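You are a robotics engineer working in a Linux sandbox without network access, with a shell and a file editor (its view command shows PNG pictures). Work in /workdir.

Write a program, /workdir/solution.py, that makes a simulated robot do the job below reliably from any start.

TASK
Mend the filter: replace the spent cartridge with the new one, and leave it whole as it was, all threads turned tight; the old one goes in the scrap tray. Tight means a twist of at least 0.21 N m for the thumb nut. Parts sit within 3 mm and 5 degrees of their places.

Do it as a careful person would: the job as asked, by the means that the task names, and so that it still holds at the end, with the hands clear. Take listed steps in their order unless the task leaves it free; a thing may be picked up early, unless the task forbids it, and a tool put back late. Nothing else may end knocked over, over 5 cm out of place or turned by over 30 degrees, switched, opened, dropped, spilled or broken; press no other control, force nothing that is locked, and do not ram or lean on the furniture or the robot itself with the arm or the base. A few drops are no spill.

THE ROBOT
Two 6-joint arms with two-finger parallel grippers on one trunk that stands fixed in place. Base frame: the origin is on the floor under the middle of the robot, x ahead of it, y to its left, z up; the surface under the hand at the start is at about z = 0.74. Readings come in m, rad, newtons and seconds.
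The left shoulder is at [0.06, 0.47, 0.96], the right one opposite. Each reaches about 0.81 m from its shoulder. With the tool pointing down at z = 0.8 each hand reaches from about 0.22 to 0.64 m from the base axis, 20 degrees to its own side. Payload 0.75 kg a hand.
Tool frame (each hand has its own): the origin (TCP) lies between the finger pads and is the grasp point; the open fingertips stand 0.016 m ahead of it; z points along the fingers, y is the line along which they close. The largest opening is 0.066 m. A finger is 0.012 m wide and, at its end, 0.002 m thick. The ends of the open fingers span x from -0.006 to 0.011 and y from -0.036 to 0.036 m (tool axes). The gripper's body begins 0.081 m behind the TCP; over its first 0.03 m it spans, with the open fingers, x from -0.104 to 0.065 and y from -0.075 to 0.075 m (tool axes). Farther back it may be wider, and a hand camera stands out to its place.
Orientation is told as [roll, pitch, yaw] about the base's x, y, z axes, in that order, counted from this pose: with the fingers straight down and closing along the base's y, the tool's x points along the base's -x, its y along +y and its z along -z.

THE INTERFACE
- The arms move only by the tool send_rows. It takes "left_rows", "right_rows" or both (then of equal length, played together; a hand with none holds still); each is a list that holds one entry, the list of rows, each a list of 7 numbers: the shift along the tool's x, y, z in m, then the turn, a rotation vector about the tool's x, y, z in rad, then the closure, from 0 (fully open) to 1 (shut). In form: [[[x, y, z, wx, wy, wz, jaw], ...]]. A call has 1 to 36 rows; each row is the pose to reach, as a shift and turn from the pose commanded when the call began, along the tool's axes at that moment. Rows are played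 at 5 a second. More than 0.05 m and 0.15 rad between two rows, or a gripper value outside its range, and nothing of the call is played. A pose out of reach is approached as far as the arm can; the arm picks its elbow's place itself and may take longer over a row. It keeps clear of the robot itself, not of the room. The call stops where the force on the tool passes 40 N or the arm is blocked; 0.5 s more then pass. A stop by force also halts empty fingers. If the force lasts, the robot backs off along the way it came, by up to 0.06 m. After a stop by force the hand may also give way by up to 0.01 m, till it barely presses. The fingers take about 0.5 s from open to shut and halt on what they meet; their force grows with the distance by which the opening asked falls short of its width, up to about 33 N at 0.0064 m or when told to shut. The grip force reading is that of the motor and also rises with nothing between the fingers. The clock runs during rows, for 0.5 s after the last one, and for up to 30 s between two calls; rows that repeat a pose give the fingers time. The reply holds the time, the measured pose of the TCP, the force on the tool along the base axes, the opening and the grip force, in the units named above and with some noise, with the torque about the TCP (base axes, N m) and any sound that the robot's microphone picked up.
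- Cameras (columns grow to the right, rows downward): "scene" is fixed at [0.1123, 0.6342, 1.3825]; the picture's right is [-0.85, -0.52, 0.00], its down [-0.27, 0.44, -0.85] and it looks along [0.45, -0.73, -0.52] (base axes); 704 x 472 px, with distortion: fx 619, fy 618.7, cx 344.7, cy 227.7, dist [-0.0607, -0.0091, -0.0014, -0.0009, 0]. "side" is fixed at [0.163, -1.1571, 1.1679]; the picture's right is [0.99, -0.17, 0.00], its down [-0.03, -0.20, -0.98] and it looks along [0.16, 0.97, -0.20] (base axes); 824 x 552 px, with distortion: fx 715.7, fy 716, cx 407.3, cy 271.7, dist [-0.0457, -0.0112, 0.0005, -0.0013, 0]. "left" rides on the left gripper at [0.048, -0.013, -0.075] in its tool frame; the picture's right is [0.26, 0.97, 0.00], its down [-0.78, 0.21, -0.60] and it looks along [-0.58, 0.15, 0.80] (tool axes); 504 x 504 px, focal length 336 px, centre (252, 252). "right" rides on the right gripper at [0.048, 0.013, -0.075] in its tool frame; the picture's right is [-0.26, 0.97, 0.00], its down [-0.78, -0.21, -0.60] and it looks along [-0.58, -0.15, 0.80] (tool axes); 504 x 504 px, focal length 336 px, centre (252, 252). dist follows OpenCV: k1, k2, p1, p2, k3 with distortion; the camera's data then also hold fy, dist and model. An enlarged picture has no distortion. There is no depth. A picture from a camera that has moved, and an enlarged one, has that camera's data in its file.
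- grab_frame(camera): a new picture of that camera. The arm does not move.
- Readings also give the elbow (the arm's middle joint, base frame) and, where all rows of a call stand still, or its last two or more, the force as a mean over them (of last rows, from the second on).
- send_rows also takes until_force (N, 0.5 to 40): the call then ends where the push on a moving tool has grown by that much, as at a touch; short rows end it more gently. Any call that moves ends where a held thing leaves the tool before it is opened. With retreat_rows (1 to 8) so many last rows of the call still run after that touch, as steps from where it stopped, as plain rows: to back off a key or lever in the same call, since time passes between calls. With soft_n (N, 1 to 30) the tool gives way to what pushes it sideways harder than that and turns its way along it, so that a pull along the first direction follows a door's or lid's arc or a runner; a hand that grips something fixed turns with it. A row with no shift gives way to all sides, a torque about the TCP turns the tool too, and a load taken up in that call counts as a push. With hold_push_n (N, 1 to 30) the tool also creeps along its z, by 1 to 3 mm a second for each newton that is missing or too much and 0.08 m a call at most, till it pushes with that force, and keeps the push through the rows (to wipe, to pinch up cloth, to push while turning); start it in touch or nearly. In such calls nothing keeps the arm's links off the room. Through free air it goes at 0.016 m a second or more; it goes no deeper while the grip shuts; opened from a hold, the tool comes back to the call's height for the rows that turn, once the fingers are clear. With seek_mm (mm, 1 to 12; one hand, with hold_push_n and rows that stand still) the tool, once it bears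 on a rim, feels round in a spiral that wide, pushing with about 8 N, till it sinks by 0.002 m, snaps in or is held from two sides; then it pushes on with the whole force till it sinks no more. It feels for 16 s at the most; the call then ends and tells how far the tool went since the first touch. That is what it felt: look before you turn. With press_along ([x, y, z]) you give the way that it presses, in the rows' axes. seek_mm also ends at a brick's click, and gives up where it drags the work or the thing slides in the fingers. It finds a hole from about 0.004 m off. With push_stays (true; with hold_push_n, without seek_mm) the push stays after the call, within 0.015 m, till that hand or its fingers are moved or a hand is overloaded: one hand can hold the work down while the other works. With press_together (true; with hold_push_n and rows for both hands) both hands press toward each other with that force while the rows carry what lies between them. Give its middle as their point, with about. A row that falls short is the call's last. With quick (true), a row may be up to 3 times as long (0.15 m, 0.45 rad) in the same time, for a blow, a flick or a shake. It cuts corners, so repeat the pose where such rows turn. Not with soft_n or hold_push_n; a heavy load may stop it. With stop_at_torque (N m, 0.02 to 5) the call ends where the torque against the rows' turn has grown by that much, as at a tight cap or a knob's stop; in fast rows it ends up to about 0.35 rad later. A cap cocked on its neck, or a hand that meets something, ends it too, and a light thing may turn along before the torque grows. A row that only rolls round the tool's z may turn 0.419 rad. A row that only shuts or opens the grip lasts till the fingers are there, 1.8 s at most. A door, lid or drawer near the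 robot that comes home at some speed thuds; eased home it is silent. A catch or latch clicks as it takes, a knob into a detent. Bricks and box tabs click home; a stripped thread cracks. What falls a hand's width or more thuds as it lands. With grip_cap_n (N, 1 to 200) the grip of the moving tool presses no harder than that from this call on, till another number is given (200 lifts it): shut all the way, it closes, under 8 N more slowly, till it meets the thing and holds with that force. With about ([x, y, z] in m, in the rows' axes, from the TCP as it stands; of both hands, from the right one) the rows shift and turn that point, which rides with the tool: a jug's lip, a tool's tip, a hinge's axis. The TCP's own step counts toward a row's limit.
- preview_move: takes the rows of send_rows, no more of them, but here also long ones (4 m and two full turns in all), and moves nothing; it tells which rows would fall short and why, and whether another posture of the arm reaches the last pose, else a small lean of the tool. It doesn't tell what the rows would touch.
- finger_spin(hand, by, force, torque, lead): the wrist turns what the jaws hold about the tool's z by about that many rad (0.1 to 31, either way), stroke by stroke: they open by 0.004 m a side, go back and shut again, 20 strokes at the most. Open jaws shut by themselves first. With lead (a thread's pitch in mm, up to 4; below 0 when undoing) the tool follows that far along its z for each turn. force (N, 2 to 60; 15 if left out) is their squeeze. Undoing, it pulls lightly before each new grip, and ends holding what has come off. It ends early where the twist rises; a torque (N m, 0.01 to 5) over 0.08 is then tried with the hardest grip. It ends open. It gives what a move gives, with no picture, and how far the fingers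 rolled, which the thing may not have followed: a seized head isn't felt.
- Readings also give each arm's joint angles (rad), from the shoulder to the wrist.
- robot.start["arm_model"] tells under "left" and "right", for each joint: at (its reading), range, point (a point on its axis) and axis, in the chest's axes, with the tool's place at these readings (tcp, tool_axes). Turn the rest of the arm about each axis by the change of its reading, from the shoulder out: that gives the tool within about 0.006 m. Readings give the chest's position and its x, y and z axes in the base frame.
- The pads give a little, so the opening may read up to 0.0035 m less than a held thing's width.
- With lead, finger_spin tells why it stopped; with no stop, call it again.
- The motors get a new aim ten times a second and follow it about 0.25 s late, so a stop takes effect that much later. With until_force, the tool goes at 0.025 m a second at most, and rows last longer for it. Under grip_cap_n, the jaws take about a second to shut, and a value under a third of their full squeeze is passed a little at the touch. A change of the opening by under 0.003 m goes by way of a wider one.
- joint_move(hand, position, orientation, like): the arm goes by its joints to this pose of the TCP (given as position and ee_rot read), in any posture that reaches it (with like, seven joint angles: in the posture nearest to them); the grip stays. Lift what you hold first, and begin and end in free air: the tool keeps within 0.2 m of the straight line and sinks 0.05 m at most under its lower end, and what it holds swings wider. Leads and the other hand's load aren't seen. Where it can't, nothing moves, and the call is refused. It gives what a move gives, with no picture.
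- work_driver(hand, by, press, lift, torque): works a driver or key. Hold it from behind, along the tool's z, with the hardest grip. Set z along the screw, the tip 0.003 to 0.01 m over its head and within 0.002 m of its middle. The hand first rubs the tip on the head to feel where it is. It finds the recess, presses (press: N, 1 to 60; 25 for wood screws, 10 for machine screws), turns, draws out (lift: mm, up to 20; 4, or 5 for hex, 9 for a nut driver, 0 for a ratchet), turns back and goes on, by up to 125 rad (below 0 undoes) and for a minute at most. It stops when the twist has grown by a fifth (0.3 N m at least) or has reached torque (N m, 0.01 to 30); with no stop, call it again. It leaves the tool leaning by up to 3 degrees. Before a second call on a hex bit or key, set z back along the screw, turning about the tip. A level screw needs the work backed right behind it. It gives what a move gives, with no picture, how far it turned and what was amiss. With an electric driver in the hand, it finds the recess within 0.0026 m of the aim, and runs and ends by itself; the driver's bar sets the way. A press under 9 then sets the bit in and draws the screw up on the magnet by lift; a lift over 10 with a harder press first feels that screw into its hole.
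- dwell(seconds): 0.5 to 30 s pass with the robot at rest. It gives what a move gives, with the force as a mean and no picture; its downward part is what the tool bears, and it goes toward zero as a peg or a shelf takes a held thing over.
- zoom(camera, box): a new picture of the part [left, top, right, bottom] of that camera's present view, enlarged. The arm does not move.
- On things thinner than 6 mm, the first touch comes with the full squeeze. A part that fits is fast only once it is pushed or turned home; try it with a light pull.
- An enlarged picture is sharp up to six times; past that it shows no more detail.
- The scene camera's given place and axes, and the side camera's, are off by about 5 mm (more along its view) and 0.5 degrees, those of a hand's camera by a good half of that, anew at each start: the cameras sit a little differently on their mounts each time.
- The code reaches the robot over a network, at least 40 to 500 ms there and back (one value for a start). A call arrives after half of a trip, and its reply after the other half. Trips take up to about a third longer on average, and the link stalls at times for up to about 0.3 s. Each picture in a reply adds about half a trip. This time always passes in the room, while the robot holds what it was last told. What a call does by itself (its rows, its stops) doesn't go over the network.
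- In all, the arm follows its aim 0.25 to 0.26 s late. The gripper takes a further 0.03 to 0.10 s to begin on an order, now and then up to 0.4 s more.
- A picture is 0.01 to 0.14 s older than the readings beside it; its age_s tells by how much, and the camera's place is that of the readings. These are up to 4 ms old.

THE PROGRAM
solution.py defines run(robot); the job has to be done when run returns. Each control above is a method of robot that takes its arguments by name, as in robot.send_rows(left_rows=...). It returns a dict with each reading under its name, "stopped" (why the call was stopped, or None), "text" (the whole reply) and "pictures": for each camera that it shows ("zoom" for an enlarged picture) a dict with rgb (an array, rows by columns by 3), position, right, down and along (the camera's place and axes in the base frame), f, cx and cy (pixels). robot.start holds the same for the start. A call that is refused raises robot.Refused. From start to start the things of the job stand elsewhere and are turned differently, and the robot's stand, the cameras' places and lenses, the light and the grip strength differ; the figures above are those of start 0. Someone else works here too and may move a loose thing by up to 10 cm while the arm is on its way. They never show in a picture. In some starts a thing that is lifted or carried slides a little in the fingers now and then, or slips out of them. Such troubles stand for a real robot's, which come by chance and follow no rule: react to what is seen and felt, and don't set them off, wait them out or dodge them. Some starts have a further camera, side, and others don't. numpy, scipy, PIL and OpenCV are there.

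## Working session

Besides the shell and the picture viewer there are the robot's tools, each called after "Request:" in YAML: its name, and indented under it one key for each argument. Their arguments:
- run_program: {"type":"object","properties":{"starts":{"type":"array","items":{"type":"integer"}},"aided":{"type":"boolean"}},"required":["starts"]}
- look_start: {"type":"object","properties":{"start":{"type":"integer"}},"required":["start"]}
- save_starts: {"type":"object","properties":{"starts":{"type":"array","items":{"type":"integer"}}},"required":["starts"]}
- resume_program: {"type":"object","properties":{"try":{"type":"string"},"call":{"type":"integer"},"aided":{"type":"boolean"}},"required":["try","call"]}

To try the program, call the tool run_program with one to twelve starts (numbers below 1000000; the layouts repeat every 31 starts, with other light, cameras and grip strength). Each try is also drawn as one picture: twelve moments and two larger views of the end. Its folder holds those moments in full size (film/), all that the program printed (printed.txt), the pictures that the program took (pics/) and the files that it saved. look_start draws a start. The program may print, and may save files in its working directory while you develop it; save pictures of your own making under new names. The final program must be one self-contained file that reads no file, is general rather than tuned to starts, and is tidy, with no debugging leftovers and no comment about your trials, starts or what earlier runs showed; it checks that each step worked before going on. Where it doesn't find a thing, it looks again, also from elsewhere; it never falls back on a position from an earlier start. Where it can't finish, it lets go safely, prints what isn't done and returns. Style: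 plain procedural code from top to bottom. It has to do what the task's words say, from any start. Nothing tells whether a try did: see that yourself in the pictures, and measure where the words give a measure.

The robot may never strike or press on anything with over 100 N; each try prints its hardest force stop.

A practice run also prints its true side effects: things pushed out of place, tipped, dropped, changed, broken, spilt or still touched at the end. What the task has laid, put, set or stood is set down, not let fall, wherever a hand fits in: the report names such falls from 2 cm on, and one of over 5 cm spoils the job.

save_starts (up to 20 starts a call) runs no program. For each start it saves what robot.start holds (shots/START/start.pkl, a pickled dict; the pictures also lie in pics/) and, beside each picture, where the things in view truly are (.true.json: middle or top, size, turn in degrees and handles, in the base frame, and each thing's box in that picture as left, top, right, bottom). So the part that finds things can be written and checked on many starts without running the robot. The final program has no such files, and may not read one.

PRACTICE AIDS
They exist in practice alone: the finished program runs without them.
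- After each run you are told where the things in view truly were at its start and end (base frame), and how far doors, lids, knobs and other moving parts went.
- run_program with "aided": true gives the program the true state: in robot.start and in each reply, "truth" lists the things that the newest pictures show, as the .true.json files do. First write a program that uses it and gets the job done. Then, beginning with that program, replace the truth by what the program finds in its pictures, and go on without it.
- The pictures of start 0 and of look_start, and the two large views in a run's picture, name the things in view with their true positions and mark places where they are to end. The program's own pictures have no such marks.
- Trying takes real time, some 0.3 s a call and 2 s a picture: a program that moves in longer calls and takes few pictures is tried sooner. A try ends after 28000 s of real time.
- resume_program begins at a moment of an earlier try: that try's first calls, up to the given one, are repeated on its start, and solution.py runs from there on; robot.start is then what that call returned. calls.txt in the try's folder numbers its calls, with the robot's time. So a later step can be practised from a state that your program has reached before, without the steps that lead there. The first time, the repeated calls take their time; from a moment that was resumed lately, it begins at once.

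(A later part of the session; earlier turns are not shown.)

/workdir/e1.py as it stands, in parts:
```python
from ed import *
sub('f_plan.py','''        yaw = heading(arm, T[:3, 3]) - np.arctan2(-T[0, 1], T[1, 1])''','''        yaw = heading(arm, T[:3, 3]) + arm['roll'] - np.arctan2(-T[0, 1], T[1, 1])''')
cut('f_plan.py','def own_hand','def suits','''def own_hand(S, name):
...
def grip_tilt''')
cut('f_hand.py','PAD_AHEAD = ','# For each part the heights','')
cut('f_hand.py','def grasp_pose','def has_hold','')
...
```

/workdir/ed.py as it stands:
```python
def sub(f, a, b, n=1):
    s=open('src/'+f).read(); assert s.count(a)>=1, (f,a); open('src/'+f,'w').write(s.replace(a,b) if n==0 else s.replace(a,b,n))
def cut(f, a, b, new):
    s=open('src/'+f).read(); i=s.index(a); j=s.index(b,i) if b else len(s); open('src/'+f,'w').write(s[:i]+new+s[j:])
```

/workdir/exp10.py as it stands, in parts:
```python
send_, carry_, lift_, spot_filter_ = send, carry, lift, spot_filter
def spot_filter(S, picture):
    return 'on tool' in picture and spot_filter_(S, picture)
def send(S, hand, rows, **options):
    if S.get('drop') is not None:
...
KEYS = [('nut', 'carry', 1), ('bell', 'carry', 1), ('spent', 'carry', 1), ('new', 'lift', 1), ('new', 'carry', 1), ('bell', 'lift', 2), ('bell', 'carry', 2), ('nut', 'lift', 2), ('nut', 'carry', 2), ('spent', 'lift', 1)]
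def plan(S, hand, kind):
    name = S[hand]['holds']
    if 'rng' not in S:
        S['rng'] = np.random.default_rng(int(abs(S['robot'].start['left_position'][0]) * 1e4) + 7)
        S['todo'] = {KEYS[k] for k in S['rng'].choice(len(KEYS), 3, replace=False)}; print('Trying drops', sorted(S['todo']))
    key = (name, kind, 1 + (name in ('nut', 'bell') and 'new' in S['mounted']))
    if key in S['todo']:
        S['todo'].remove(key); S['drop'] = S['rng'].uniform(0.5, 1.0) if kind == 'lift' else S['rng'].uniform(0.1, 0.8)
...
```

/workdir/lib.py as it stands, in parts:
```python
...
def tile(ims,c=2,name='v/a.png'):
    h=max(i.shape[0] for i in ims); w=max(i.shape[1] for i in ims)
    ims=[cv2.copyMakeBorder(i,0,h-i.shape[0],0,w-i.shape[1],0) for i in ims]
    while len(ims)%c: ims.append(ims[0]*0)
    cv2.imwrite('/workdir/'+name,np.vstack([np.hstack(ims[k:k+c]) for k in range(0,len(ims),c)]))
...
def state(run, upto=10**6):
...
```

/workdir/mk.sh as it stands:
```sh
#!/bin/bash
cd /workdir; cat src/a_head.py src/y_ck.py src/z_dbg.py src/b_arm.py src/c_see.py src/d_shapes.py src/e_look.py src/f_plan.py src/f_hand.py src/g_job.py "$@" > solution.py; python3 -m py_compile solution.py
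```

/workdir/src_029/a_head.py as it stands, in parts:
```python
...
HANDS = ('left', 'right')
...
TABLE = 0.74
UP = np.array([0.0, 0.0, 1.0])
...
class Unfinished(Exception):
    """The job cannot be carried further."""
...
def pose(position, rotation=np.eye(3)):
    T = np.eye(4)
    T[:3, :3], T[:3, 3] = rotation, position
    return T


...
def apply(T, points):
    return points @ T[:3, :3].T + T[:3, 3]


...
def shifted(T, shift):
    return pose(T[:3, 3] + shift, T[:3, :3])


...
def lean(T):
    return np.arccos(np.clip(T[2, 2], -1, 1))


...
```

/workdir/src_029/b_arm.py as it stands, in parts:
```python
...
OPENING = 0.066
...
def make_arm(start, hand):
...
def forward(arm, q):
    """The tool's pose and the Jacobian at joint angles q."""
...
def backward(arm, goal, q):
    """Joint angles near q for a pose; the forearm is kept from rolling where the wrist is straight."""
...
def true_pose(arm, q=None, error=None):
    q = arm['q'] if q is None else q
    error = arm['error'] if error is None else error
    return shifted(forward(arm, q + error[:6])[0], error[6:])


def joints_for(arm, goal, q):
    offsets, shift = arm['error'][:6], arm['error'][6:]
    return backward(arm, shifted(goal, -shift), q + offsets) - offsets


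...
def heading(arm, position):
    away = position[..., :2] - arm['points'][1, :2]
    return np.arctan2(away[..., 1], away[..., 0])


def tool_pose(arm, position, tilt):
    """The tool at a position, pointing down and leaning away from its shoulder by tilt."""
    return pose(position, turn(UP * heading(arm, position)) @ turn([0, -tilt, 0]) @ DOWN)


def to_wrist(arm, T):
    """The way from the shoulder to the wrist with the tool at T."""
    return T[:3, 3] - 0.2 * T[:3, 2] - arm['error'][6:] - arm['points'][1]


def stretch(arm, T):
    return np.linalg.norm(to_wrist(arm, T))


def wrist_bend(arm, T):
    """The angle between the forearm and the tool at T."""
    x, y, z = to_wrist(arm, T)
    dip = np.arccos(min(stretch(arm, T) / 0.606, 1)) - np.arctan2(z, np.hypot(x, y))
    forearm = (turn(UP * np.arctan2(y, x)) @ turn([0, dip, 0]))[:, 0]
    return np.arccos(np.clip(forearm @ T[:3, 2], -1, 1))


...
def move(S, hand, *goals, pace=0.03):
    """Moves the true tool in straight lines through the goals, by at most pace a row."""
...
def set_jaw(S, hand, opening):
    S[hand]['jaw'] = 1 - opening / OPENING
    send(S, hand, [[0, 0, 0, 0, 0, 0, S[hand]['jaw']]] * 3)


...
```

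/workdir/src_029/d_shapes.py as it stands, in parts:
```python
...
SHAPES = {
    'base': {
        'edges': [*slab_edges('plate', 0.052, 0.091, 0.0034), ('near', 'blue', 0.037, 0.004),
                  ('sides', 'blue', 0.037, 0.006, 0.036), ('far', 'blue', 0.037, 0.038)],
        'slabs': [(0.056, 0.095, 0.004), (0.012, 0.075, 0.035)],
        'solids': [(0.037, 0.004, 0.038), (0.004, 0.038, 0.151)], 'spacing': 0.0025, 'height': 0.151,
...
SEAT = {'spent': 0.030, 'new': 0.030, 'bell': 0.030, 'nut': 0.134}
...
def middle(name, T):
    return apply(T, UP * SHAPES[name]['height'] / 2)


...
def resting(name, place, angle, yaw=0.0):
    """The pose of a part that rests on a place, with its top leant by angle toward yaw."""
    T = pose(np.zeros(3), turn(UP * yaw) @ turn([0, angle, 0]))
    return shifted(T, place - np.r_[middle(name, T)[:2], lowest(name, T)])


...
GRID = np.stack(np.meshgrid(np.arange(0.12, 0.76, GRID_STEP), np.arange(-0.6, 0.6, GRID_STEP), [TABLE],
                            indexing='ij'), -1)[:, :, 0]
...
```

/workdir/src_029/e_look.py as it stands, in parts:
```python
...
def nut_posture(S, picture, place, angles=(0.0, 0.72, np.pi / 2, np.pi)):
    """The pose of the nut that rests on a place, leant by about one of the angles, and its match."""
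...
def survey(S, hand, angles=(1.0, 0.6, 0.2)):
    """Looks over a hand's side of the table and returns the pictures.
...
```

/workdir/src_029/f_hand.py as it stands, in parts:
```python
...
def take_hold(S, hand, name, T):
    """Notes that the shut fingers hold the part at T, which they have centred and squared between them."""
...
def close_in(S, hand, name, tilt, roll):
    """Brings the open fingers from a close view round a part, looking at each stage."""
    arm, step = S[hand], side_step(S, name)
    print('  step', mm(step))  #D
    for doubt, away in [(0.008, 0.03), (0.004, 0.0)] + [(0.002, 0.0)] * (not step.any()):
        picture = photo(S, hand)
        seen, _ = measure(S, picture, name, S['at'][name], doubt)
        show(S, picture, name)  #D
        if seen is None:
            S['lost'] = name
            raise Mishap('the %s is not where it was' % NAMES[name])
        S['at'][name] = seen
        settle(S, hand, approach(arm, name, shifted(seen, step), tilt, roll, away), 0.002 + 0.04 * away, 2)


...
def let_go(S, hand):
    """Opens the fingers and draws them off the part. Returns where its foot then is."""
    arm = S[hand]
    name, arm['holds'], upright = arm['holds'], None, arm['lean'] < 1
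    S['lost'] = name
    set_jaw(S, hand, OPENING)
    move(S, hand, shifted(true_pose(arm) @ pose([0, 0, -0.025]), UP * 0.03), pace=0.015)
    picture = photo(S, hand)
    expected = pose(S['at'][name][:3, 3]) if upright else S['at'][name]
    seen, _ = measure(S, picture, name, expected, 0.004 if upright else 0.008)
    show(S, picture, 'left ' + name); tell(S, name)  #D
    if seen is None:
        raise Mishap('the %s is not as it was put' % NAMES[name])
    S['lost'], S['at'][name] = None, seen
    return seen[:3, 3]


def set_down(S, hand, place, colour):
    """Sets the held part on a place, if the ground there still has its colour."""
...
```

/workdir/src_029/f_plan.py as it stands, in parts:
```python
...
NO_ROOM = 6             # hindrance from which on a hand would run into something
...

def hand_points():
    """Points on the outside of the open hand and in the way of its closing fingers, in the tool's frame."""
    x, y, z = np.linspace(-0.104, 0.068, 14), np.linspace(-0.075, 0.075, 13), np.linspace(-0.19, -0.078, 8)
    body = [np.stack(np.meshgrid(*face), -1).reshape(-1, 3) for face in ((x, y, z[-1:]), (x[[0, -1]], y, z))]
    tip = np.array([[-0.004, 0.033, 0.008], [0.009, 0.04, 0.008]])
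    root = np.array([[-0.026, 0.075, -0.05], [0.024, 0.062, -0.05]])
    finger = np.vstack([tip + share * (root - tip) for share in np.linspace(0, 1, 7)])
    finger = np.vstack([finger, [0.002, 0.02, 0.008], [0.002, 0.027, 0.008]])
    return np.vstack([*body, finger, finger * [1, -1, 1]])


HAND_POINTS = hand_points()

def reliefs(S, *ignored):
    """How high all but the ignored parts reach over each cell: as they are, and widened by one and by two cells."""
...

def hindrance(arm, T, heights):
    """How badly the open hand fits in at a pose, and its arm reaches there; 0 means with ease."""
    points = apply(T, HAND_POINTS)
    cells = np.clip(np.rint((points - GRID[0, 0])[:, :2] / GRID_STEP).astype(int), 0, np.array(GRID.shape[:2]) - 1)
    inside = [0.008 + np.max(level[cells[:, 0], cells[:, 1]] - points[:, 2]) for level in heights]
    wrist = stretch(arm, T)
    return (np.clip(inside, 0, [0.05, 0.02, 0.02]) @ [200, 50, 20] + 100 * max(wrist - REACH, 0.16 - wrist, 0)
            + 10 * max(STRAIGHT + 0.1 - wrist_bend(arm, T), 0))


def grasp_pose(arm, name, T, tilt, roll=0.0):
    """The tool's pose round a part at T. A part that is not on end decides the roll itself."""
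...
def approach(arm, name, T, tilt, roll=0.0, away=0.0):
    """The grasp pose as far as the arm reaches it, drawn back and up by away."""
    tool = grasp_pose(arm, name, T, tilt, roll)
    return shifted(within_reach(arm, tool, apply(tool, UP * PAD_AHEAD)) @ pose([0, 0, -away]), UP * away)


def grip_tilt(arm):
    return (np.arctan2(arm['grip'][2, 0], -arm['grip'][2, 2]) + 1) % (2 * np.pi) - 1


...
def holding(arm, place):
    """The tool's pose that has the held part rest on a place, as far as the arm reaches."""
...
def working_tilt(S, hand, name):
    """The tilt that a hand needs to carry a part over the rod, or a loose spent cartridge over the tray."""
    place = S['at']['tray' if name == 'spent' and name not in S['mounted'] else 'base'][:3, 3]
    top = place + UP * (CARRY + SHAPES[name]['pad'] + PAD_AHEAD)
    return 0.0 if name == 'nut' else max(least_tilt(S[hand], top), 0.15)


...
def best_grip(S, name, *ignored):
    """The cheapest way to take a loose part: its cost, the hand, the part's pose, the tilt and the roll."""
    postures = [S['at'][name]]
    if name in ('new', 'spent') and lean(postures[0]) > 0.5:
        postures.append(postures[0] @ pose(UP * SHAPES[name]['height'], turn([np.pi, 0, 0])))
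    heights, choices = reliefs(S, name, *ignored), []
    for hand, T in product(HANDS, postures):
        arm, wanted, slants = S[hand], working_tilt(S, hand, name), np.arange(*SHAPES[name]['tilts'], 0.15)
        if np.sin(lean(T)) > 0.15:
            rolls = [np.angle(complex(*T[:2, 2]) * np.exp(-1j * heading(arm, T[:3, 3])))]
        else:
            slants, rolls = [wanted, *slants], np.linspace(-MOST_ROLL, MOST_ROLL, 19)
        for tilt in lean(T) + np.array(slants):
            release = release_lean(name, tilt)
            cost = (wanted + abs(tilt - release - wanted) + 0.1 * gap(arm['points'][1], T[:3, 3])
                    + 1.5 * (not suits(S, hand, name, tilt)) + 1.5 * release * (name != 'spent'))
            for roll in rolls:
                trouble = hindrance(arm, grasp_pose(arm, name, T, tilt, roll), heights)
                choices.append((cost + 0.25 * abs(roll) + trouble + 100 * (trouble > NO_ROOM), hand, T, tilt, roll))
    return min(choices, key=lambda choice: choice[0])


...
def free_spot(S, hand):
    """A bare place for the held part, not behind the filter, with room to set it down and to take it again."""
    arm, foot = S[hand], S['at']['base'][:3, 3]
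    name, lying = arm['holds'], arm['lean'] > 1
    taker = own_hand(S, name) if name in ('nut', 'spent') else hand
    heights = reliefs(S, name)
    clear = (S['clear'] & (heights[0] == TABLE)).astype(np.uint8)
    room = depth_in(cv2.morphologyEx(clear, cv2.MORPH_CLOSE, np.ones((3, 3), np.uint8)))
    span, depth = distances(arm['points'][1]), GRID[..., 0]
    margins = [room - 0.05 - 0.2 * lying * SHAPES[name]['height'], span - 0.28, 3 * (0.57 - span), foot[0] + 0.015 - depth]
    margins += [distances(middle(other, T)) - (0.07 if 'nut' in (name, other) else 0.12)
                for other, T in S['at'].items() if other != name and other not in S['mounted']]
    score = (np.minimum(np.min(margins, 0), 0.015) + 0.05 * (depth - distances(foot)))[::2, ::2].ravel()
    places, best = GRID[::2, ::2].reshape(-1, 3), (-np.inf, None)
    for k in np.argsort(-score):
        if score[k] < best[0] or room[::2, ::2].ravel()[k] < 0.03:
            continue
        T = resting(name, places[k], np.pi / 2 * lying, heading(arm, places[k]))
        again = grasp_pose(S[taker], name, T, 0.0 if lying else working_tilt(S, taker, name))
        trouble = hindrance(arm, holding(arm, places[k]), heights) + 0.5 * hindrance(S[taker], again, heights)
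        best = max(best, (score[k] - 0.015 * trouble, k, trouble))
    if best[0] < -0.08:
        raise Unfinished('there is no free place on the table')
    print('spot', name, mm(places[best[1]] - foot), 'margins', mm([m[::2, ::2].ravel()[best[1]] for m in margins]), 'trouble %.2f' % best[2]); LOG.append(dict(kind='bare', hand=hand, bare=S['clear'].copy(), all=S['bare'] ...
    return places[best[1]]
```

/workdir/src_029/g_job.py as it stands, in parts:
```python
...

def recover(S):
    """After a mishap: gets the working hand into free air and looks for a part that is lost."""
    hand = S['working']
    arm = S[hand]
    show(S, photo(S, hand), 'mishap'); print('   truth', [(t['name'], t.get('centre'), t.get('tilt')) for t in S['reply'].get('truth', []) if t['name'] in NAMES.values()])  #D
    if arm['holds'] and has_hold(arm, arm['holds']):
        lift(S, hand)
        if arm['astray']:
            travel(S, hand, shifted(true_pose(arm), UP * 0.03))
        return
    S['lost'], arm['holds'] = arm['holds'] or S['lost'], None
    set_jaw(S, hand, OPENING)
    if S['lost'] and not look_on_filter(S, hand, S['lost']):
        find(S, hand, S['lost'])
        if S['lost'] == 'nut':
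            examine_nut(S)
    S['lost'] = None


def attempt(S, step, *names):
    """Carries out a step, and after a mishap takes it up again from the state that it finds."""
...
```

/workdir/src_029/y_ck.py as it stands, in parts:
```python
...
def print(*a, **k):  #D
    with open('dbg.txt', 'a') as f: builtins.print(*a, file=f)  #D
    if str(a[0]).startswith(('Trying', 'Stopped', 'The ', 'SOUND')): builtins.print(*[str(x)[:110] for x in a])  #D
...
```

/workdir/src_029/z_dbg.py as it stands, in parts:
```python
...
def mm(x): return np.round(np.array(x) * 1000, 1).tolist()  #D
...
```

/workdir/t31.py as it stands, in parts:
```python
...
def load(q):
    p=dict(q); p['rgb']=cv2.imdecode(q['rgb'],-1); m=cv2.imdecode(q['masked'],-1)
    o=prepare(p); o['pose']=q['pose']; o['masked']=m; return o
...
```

```bash
cd /workdir && export OPENBLAS_NUM_THREADS=1 && python3 - <<'E'
import pickle,numpy as np
np.set_printoptions(precision=3,suppress=True,linewidth=200)
L=pickle.load(open('runs/030_start208/log.pkl','rb'))
M=[e for e in L if e.get('kind')=='move']
k=[i for i,e in enumerate(M) if e['stopped']=='a pose was out of reach']
for e in M[k[0]-4:k[0]+2]: print(e['t'],e['q'],e['aim'],e['tcp'][:3,3],e['tcp'][:3,2],e['stopped'])
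print([l[:400] for l in M[k[0]]['text'].splitlines() if 'reach' in l])
E
grep -v -e swing -e candidate -e 'see new' runs/030_start208/dbg.txt | awk '/mark step5/{f=1} f' | grep -e Trying -e '^grip' -e spot -e posture| cut -c1-200 | tail -9
```

```text
697.2 [ 0.656 -0.046  1.747 -0.044  1.613  0.066] [ 0.658 -0.06   1.735 -0.044  1.613  0.065] [0.307 0.302 1.028] [-0.131  0.09  -0.987] None
699.6 [ 0.267 -0.071  1.78  -0.038  1.606  0.079] [ 0.266 -0.089  1.768 -0.043  1.609  0.074] [0.353 0.41  1.026] [-0.158  0.028 -0.987] None
702.4 [ 0.758 -0.15   2.259 -0.101  0.438  0.117] [ 0.763 -0.152  2.262 -0.103  0.422  0.12 ] [0.345 0.231 0.949] [ 0.427 -0.381 -0.82 ] None
710.2 [ 0.499  1.164  0.525 -0.036  1.961  0.045] [ 0.5    1.148  0.521 -0.038  1.961  0.044] [0.502 0.249 0.816] [-0.425  0.215 -0.88 ] None
712.6 [ 0.501  1.232  0.574 -0.035  1.929  0.04 ] [ 0.501  1.215  0.57  -0.035  1.931  0.04 ] [0.486 0.255 0.769] [-0.489  0.25  -0.836] a pose was out of reach
714.0 [ 0.501  1.233  0.577 -0.035  1.923  0.04 ] [ 0.501  1.215  0.57  -0.035  1.931  0.04 ] [0.487 0.255 0.768] [-0.486  0.248 -0.838] None
['left hand out of reach, approached as far as the arm can: row 6 (row 6: joint 2 at its end (1 is at the shoulder); short by 0.012 m and 0.017 rad)']
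grip nut left cost 2.72 tilt 0.99 roll -0.02 lean 1.59 [-3.1, 179.3, 13.6]
grip nut left cost 2.72 tilt 0.99 roll -0.02 lean 1.59 [-3.1, 179.3, 13.6]
Trying again: a pose was out of reach
grip nut left cost 2.73 tilt 0.99 roll -0.01 lean 1.59 [-3.3, 178.9, 13.4]
grip nut left cost 2.73 tilt 0.99 roll -0.01 lean 1.59 [-3.3, 178.9, 13.4]
spot nut [-3.7, 169.9, 0.0] margins [25.0, 194.1, 287.7, 18.7, 99.9, 318.2, 326.9] trouble 0.74
grip nut left cost 0.05 tilt 0.00 roll -0.00 lean 0.00 [-1.9, 167.2, 13.3]
  posture [(40, 0.0, 0.57), (19, 0.42, 0.47), (17, 0.45, 0.5), (15, 0.45, 0.46)]
grip nut left cost 0.05 tilt 0.00 roll -0.00 lean 0.00 [-2.3, 161.4, 12.5]
```

```bash
cd /workdir && export OPENBLAS_NUM_THREADS=1 && python3 - <<'E'
from lib import *
st=pickle.load(open('shots/0/start.pkl','rb'))
print(st['arm_model']['left']['range'])
arm=make_arm(st,'left'); lim=st['arm_model']['left']['range'][1][1]
for q2 in (0.25,0.3,0.4,0.5,0.57,0.7,0.8,0.9,1.0,1.2):
    q=np.array([0,lim-0.02,q2,0,1.5,0]); w=to_wrist(arm,forward(arm,q)[0]); print(q2,'z %.3f s %.3f'%(w[2],np.linalg.norm(w)))
E
```

```text
[[-3.05433, 3.05433], [-1.81514, 1.22173], [0.0, 0.0], [0.03491, 3.10669], [-3.05433, 3.05433], [-1.8326, 2.19911], [-3.05433, 3.05433]]
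0.25 z 0.089 s 0.606
0.3 z 0.074 s 0.605
0.4 z 0.044 s 0.603
0.5 z 0.014 s 0.599
0.57 z -0.007 s 0.595
0.7 z -0.045 s 0.587
0.8 z -0.072 s 0.578
0.9 z -0.099 s 0.569
1.0 z -0.124 s 0.558
1.2 z -0.169 s 0.531
```

```bash
cd /workdir && export OPENBLAS_NUM_THREADS=1 && python3 - <<'E'
from ed import *
sub('b_arm.py','''def stretch(arm, T):
    return np.linalg.norm(to_wrist(arm, T))
''','''def stretch(arm, T):
    """How far the wrist is from the shoulder; a low wrist counts as farther, for the shoulder's end stop."""
    way = to_wrist(arm, T)
    return np.linalg.norm(way) + 0.3 * max(0.01 - way[2], 0)
''')
sub('b_arm.py','''    x, y, z = to_wrist(arm, T)
    dip = np.arccos(min(stretch(arm, T) / 0.606, 1))''','''    x, y, z = way = to_wrist(arm, T)
    dip = np.arccos(min(np.linalg.norm(way) / 0.606, 1))''')
E
cat > t44.py <<'E'
from lib import *
import lib
S,P=state('030_start204')
T,_=nut_posture(S,P[24],np.r_[middle('nut',S['at']['nut'])[:2],TABLE]); S['at']['nut']=T
print(T, S['at']['base'][:3,3], S['at']['tray'][:3,3])
H0=lib.HAND_POINTS.copy()
for op in (0.066,0.05,0.044):
    H=H0.copy(); f=H[:,2]>-0.06; H[f,1]-=np.sign(H[f,1])*(0.066-op)/2; lib.HAND_POINTS=H
    c=best_grip(S,'nut'); print(op,c[0],c[1],c[3:])
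    h=reliefs(S,'nut')
    for hand in HANDS:
        print(hand,[round(hindrance(S[hand],grasp_pose(S[hand],'nut',T,lean(T)+s,np.angle(complex(*T[:2, 2]) * np.exp(-1j * heading(S[hand], T[:3, 3])))),h),1) for s in np.arange(-0.6,0.8,0.15)])
E
python3 t44.py
```

```text
  posture [(49, 1.58, 0.56), (44, 1.56, 0.64)]
[[ 0.004 -0.745 -0.667  0.355]
 [-0.004 -0.667  0.745 -0.202]
 [-1.    -0.    -0.005  0.756]
 [ 0.     0.     0.     1.   ]] [ 0.376 -0.091  0.74 ] [ 0.363 -0.311  0.74 ]
0.066 111.46126175629975 right (np.float64(1.8761455009412438), np.float64(1.564503468016919))
left [np.float64(13.8), np.float64(15.7), np.float64(18.1), np.float64(20.7), np.float64(21.5), np.float64(23.1), np.float64(25.1), np.float64(28.1), np.float64(31.1), np.float64(34.0)]
right [np.float64(11.4), np.float64(11.4), np.float64(11.4), np.float64(11.4), np.float64(9.3), np.float64(8.0), np.float64(6.9), np.float64(6.7), np.float64(6.6), np.float64(6.5)]
0.05 8.961378961307624 right (np.float64(2.176145500941244), np.float64(1.564503468016919))
left [np.float64(13.8), np.float64(15.7), np.float64(18.1), np.float64(20.7), np.float64(21.5), np.float64(23.1), np.float64(24.5), np.float64(25.6), np.float64(28.5), np.float64(32.0)]
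right [np.float64(11.4), np.float64(11.4), np.float64(11.4), np.float64(11.4), np.float64(9.3), np.float64(8.0), np.float64(6.3), np.float64(4.3), np.float64(4.1), np.float64(4.6)]
0.044 8.765816844024808 right (np.float64(2.176145500941244), np.float64(1.564503468016919))
left [np.float64(13.8), np.float64(15.7), np.float64(18.1), np.float64(20.7), np.float64(21.5), np.float64(23.1), np.float64(24.5), np.float64(25.6), np.float64(28.3), np.float64(32.0)]
right [np.float64(11.4), np.float64(11.4), np.float64(11.4), np.float64(11.4), np.float64(9.3), np.float64(8.0), np.float64(6.3), np.float64(4.3), np.float64(3.9), np.float64(4.6)]
```

```bash
cd /workdir && export OPENBLAS_NUM_THREADS=1 && python3 - <<'E'
from ed import *
sub('f_plan.py','''    places, best = GRID[::2, ::2].reshape(-1, 3), (-np.inf, None)
    for k in np.argsort(-score):
        if score[k] < best[0] or room[::2, ::2].ravel()[k] < 0.03:
            continue
        T = resting(name, places[k], np.pi / 2 * lying, heading(arm, places[k]))
        again = grasp_pose(S[taker], name, T, 0.0 if lying else working_tilt(S, taker, name))
        trouble = hindrance(arm, holding(arm, places[k]), heights) + 0.5 * hindrance(S[taker], again, heights)
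        best = max(best, (score[k] - 0.015 * trouble, k, trouble))
    if best[0] < -0.08:
        raise Unfinished('there is no free place on the table')
''','''    places, best = GRID[::2, ::2].reshape(-1, 3), (-0.11, None, 0.0)
    order = [k for k in np.argsort(-score) if room[::2, ::2].flat[k] >= 0.03]
    for roll, k in product((0.0, 0.8, -0.8, 1.6, -1.6), order):
        if score[k] - 0.02 * abs(roll) > best[0]:
            T = resting(name, places[k], np.pi / 2 * lying, heading(arm, places[k]) + roll)
            again = grasp_pose(S[taker], name, T, 0.0 if lying else working_tilt(S, taker, name))
            trouble = hindrance(arm, holding(dict(arm, roll=roll), places[k]), heights)
            merit = score[k] - 0.02 * abs(roll) - 0.015 * trouble - 0.0075 * hindrance(S[taker], again, heights)
            if trouble < NO_ROOM and merit > best[0]:
                best = (merit, k, roll)
                S['trouble'] = trouble  #D
    if best[1] is None:
        raise Unfinished('there is no free place on the table')
    arm['roll'] = best[2]
''')
sub('f_plan.py',"""'trouble %.2f' % best[2]);""","""'merit %.3f roll %.1f trouble %.2f' % (best[0], best[2], S['trouble']));""")
E
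cat > t45.py <<'E'
from lib import *
import lib
for run,n,tilt,roll in (('030_start205',76,0.75,1.58),('030_start210',28,2.68,0.95)):
    S,P=state(run,n); hand='right'; arm=S[hand]; name='nut'
    for extra in (0,-0.3,-1.2):
        T=P[n]['things']['nut'].copy()
        if extra==-1.2 and tilt>2: T=resting('nut',np.r_[T[:2,3],TABLE],np.pi/2,-0.5)
        tool=approach(arm,name,T,tilt+extra,roll); q0=backward(arm,tool_pose(arm,tool[:3,3],0),arm['q']); q0[5]=-roll*arm['spin']
        arm['q']=joints_for(arm,tool,q0); take_hold(S,hand,name,T); t0=time.time()
        print(run,'tilt %.2f lean %.2f'%(grip_tilt(arm),arm['lean']))
        try: free_spot(S,hand)
        except Unfinished as e: print(e)
        print('%.1fs'%(time.time()-t0))
    im=np.dstack([S['clear']*120+S['bare']*60,(reliefs(S,'nut')[0]-TABLE)*1000+S['clear']*120,S['bare']*100]).clip(0,255).astype(np.uint8)
    cv2.imwrite('v/%s.png'%run,cv2.resize(im[::-1,::-1],None,fx=4,fy=4,interpolation=0))
tile([cv2.imread('v/030_start205.png'),cv2.imread('v/030_start210.png')],2)
E
python3 t45.py
```

```text
030_start205 tilt 0.75 lean 0.00
spot nut [-107.7, -94.0, 0.0] margins [1.0, 48.1, 725.7, 122.7, 72.9, 85.4, 182.7] merit -0.021 roll 0.8 trouble 0.60
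0.3s
030_start205 tilt 0.45 lean 0.00
spot nut [-117.7, -104.0, 0.0] margins [10.0, 34.1, 767.8, 132.7, 87.1, 84.2, 195.0] merit -0.012 roll 0.8 trouble 0.00
0.1s
030_start205 tilt -0.45 lean 0.00
spot nut [-107.7, -104.0, 0.0] margins [3.0, 40.2, 749.3, 122.7, 79.7, 77.6, 192.3] merit -0.012 roll 0.8 trouble 0.00
0.2s
030_start210 tilt 2.71 lean 1.91
spot nut [-108.3, -34.5, 0.0] margins [0.8, 119.4, 511.7, 123.3, 43.6, 135.6, 230.9] merit -0.038 roll 0.8 trouble 0.47
0.5s
030_start210 tilt 2.56 lean 1.76
spot nut [-108.3, -34.5, 0.0] margins [0.8, 119.4, 511.7, 123.3, 43.6, 135.6, 230.9] merit -0.039 roll 0.8 trouble 0.54
0.4s
030_start210 tilt 1.48 lean 1.57
spot nut [-108.3, 35.5, 0.0] margins [-3.3, 180.5, 328.6, 123.3, 43.9, 199.5, 162.7] merit -0.019 roll 0.0 trouble 0.53
0.2s
```

View /workdir/v/a.png

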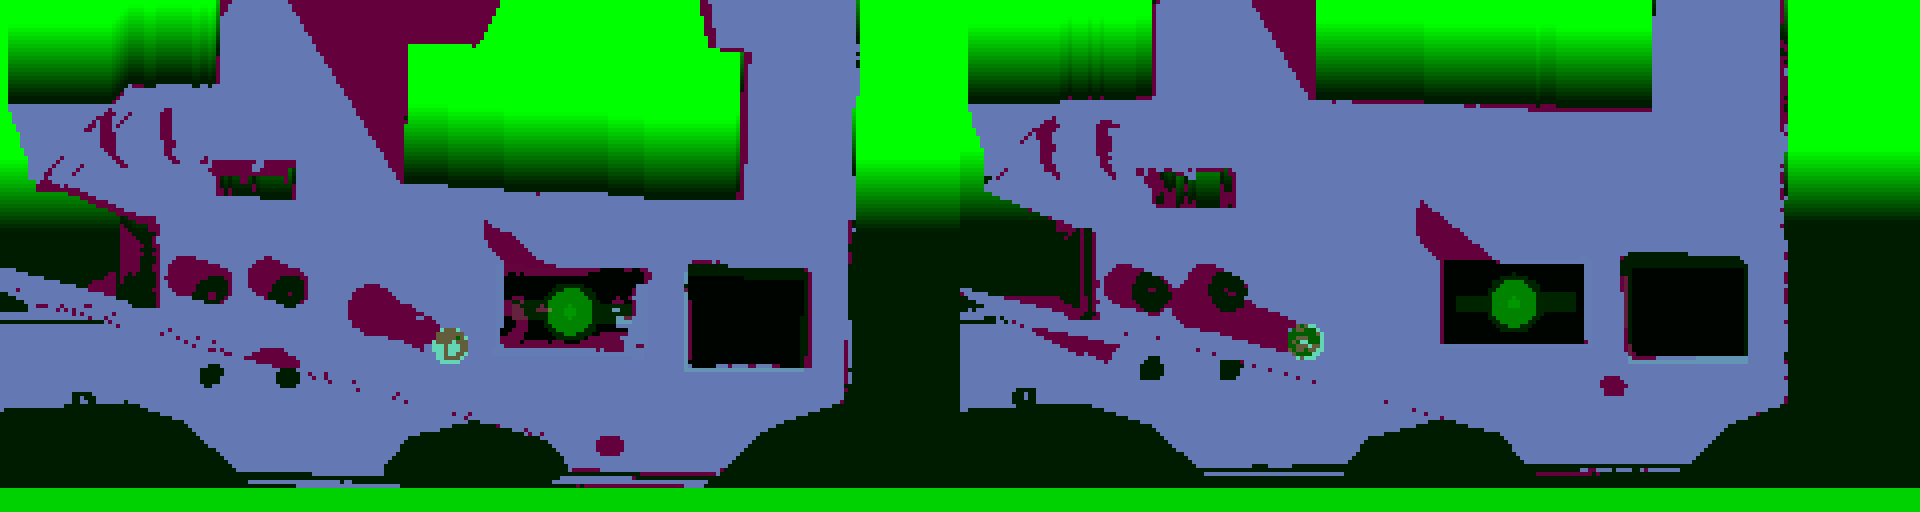

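```bash
cd /workdir && export OPENBLAS_NUM_THREADS=1 && python3 - <<'E'
from ed import *
sub('f_plan.py','''def hand_points():
    """Points on the outside of the open hand and in the way of its closing fingers, in the tool's frame."""''','''def gape(name):
    """How far the fingers are opened to take a part."""
    return min(OPENING, 2 * SHAPES[name]['radius'] + 0.02)


def hand_points(opening):
    """Points on the outside of the open hand and in the way of its closing fingers, in the tool's frame."""''')
sub('f_plan.py','''[0.002, 0.027, 0.008]])
''','''[0.002, 0.027, 0.008]]) - [0, (OPENING - opening) / 2, 0]
''')
sub('f_plan.py','HAND_POINTS = hand_points()','HAND_POINTS = {name: hand_points(gape(name)) for name in SEAT}')
sub('f_plan.py','''def hindrance(arm, T, heights):
    """How badly the open hand fits in at a pose, and its arm reaches there; 0 means with ease."""
    points = apply(T, HAND_POINTS)''','''def hindrance(arm, name, T, heights):
    """How badly the hand, opened for a part, fits in at a pose and reaches there; 0 means with ease."""
    points = apply(T, HAND_POINTS[name])''')
sub('f_plan.py','trouble = hindrance(arm, grasp_pose','trouble = hindrance(arm, name, grasp_pose')
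sub('f_plan.py','''            trouble = hindrance(arm, holding(dict(arm, roll=roll), places[k]), heights)
            merit = score[k] - 0.02 * abs(roll) - 0.015 * trouble - 0.0075 * hindrance(S[taker], again, heights)
''','''            trouble = hindrance(arm, name, holding(dict(arm, roll=roll), places[k]), heights)
            merit = score[k] - 0.02 * abs(roll) - 0.015 * (trouble + hindrance(S[taker], name, again, heights) / 2)
''')
sub('f_hand.py','''    print('  step', mm(step))  #D
''','''    print('  step', mm(step))  #D
    set_jaw(S, hand, gape(name))
''')
sub('f_hand.py','''    set_jaw(S, hand, OPENING)
    move(S, hand, shifted(true_pose(arm) @ pose([0, 0, -0.025]), UP * 0.03), pace=0.015)
''','''    set_jaw(S, hand, gape(name))
    move(S, hand, shifted(true_pose(arm) @ pose([0, 0, -0.025]), UP * 0.03), pace=0.015)
    set_jaw(S, hand, OPENING)
''')
E
cat > t44.py <<'E'
from lib import *
S,P=state('030_start204')
T,_=nut_posture(S,P[24],np.r_[middle('nut',S['at']['nut'])[:2],TABLE]); S['at']['nut']=T
c=best_grip(S,'nut'); print(c[0],c[1],c[3:])
E
python3 t44.py; python3 t45.py | cut -c1-150; cat mock.py | head -70
```

```text
  posture [(49, 1.58, 0.56), (44, 1.56, 0.64)]
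8.961378961307624 right (np.float64(2.176145500941244), np.float64(1.564503468016919))
030_start205 tilt 0.75 lean 0.00
spot nut [-107.7, -94.0, 0.0] margins [1.0, 48.1, 725.7, 122.7, 72.9, 85.4, 182.7] merit -0.021 roll 0.8 trouble 0.60
0.2s
030_start205 tilt 0.45 lean 0.00
spot nut [-107.7, -104.0, 0.0] margins [3.0, 40.2, 749.3, 122.7, 79.7, 77.6, 192.3] merit -0.008 roll 0.8 trouble 0.00
0.1s
030_start205 tilt -0.45 lean 0.00
spot nut [-107.7, -104.0, 0.0] margins [3.0, 40.2, 749.3, 122.7, 79.7, 77.6, 192.3] merit -0.008 roll 0.8 trouble 0.00
0.1s
030_start210 tilt 2.71 lean 1.91
spot nut [-108.3, -34.5, 0.0] margins [0.8, 119.4, 511.7, 123.3, 43.6, 135.6, 230.9] merit -0.038 roll 0.8 trouble 0.47
0.4s
030_start210 tilt 2.56 lean 1.76
spot nut [-108.3, -34.5, 0.0] margins [0.8, 119.4, 511.7, 123.3, 43.6, 135.6, 230.9] merit -0.039 roll 0.8 trouble 0.54
0.4s
030_start210 tilt 1.48 lean 1.57
spot nut [-118.3, 15.5, 0.0] margins [-8.2, 158.1, 395.7, 133.3, 49.3, 184.9, 184.7] merit -0.010 roll 0.0 trouble 0.42
0.1s
"""Control-flow smoke test: kinematic robot, vision stubbed."""
import sys, pickle, json, glob, os, numpy as np
start_no = sys.argv[1]; faults = sys.argv[2:]
os.makedirs('/tmp/mock', exist_ok=True); os.chdir('/tmp/mock'); os.system('rm -f /tmp/mock/*')
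G = {}; exec(open('/workdir/solution.py').read(), G); globals().update({k: v for k, v in G.items() if not k.startswith('__') and k != 'print'})
st = pickle.load(open(f'/workdir/shots/{start_no}/start.pkl', 'rb'))
th = {t['name']: t for f in glob.glob(f'/workdir/shots/{start_no}/pics/*.true.json') for t in json.load(open(f))['things']}
W = {k: np.r_[th[n]['centre'][:2], TABLE] for k, n in (('base', 'filter bell'), ('new', 'new cartridge'), ('tray', 'scrap tray'))}
for k in ('spent', 'bell', 'nut'): W[k] = W['base'] + UP * SEAT[k]
class Refused(Exception): pass
class Robot:
    Refused = Refused
    def __init__(s):
        s.start = st; s.t = 0; s.arm = {h: make_arm(st, h) for h in HANDS}; s.q = {h: s.arm[h]['at'].copy() for h in HANDS}
        s.cmd = {h: s.arm[h]['tool'] for h in HANDS}; s.w = {h: 0.066 for h in HANDS}; s.held = {h: None for h in HANDS}; s.turns = 0.0; s.tw = 0
        s.cam = {h: inverse(s.arm[h]['tool']) @ camera_pose(st['pictures'][h]) for h in HANDS}; s.n = 0; s.jaw = {h: 0 for h in HANDS}; s.aim = dict(s.q)
    def tool(s, h): return forward(s.arm[h], s.q[h])[0]
    def reply(s, stopped=None):
        r = {'time': round(s.t, 1), 'stopped': stopped, 'text': '', 'pictures': {}}
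        for h in HANDS:
            T = s.tool(h)
            r.update({h + '_joint angles': np.insert(s.q[h], 2, 0).tolist(), h + '_position': T[:3, 3].tolist(), h + '_ee_rot': Rotation.from_matrix(T[:3, :3] @ DOWN).as_euler('xyz').tolist(),
                      h + '_gripper_width': s.w[h], h + '_force': [0, 0, 0], h + '_torque': [0, 0, s.tw], h + '_finger_force': 20 * bool(s.held[h])})
        return r
    def go(s, h, T):
        s.aim[h] = backward(s.arm[h], T, s.aim[h]); old = s.q[h]; s.q[h] = s.aim[h] + sag(s.arm[h], s.aim[h]); s.cmd[h] = T
        assert abs(s.q[h][5]) < 3.05, 'q7 limit'
        if s.held[h]:
            k, g = s.held[h]
            if k == 'nut' and gap(W[k], W['base']) < 0.005 and W[k][2] < TABLE + 0.1425:
                s.turns += (s.q[h][5] - old[5]) * s.arm[h]['spin']; s.tw = 0.05 + max(0, s.turns) * 0.6
                if s.turns > -37.25: W[k] = W['base'] + UP * (0.134 - s.turns * 0.0002); s.held[h] = k, apply(inverse(s.tool(h)), W[k]); return
                s.turns = max(s.turns, -37.3)
            W[k] = apply(s.tool(h), g)
            if k == 'nut' and gap(W[k], W['base']) < 0.005: W[k][2] = max(W[k][2], TABLE + 0.1415)
            if gap(W[k], W['base']) < 0.005: W[k][2] = max(W[k][2], TABLE + SEAT[k])
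    def joint_move(s, hand, position, orientation, like):
        s.aim[hand] = np.array(like)[JOINTS]; s.go(hand, pose(position, Rotation.from_euler('xyz', orientation).as_matrix() @ DOWN)); s.t += 2; return s.reply()
    def send_rows(s, left_rows=None, right_rows=None, **o):
        json.dumps([left_rows, right_rows, o])
        h = 'left' if left_rows else 'right'; rows = np.array((left_rows or right_rows)[0]); assert 1 <= len(rows) <= 36 and rows.shape[1] == 7
        c0, last = s.cmd[h], np.eye(4); s.t += 0.7
        for row in rows:
            d = between(last, nudge(row[:6])); last = nudge(row[:6]); s.t += 0.2
            assert np.linalg.norm(d[:3]) <= 0.05 and np.linalg.norm(d[3:]) <= (0.419 if np.abs(d[:5]).max() < 1e-6 else 0.15), d
            s.go(h, c0 @ last)
            if row[6] != s.jaw[h] and row[6] > s.jaw[h] and abs(row[6]-(1-0.046/0.066))>1e-6:
                near = [k for k in ('nut', 'bell', 'spent', 'new') if np.linalg.norm(W[k] + UP * (SHAPES[k]['pad'] + 0.007) - s.tool(h)[:3, 3]) < 0.014]
                s.w[h] = 2 * SHAPES[near[0]]['radius'] - 0.002 if near else 0.066*(1-row[6])
                if near: s.held[h] = near[0], apply(inverse(s.tool(h)), W[near[0]])
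            elif row[6] != s.jaw[h]: s.held[h] = None; s.w[h] = 0.066 * (1 - row[6]); s.tw = 0
            s.jaw[h] = row[6]
            if s.held[h] and 'slip:' + s.held[h][0] in faults and W[s.held[h][0]][2] > TABLE + 0.16:
                k = s.held[h][0]; faults.remove('slip:' + k); s.held[h] = None; s.w[h] = 0.066*(1-row[6])
                W[k] = W['base'] + UP * (SEAT[k] if k != 'nut' else 0.1415) if gap(W[k], W['base']) < 0.02 else np.r_[W[k][:2] + 0.02, TABLE]
                return s.reply('the held thing left the tool')
            if s.tw > 0.17 and 'stop_at_torque' in o: return s.reply('torque')
        return s.reply()
    def grab_frame(s, camera):
        p = dict(st['pictures'][camera]); p['rgb'] = np.full_like(p['rgb'], (150, 200, 160))
        if camera in HANDS:
            T = s.tool(camera) @ s.cam[camera]; p.update(position=T[:3, 3], right=T[:3, 0], down=T[:3, 1], along=T[:3, 2])
        return {'pictures': {camera: p}}
def fit(picture, prior, shape, spread, covers=(), tries=3):
    for k in ('nut', 'bell', 'spent', 'new'):
        if shape.get('solids') is SHAPES[k]['solids'] and shape.get('colours') == SHAPES[k].get('colours'):
            return (pose(W[k], prior[:3, :3]), 0.7, 300) if np.linalg.norm(W[k] - prior[:3, 3]) < 0.025 and lean(prior) < 0.3 else (prior, 0.1, 300)
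    if shape is SHAPES['tray']: return pose(W['tray'], turn(UP*np.pi/2)), 0.7, 300
    return (pose(W['base']) if 'patches' in shape else prior), 0.7, 300
G['fit'] = fit
```

```bash
cd /workdir && export OPENBLAS_NUM_THREADS=1 && python3 - <<'E'
from ed import *
sub('g_job.py','''                recover(S)
                survey(S, hand)
                set_down(S, hand, free_spot(S, hand), 'table')
''','''                attempt(S, put_aside, S[hand]['holds'])
''')
s=open('exp10.py').read()
s=s.replace('''def spot_filter(S, picture):
    return 'on tool' in picture and spot_filter_(S, picture)
''','')
s=s.replace("{KEYS[k] for k in S['rng'].choice(len(KEYS), 3, replace=False)}","{('nut', str(S['rng'].choice(['lift', 'carry'])), n) for n in (1, 2)}")
open('exp11.py','w').write(s)
E
./mk.sh && for a in "0" "18 slip:nut slip:bell" "5 slip:new slip:spent"; do python3 mock.py $a | tail -4 | cut -c1-200; done; ./mk.sh exp11.py
```

```text
The thumb nut was tightened with 0.35 N m.
end t 452 {'base': [0.0, 0.0, 0.0], 'new': [-0.0, 0.0, 30.0], 'tray': [-10.0, -215.0, 0.0], 'spent': [-10.0, -215.0, 2.0], 'bell': [-0.0, 0.0, 30.0], 'nut': [0.0, 0.0, 134.0]}
Trying again: the held thing left the tool
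Trying again: the held thing left the tool
The thumb nut was tightened with 0.34 N m.
end t 497 {'base': [0.0, 0.0, 0.0], 'new': [-0.0, -0.0, 30.0], 'tray': [-10.0, -215.0, 0.0], 'spent': [-10.0, -215.0, 2.0], 'bell': [-0.0, -0.0, 30.0], 'nut': [0.0, 0.0, 134.0]}
Trying again: the held thing left the tool
Trying again: the held thing left the tool
The thumb nut was tightened with 0.34 N m.
end t 531 {'base': [0.0, 0.0, 0.0], 'new': [-0.0, 0.0, 30.0], 'tray': [-10.0, -215.0, 0.0], 'spent': [-10.0, -215.0, 2.0], 'bell': [-0.0, 0.0, 30.0], 'nut': [0.0, 0.0, 134.0]}
```

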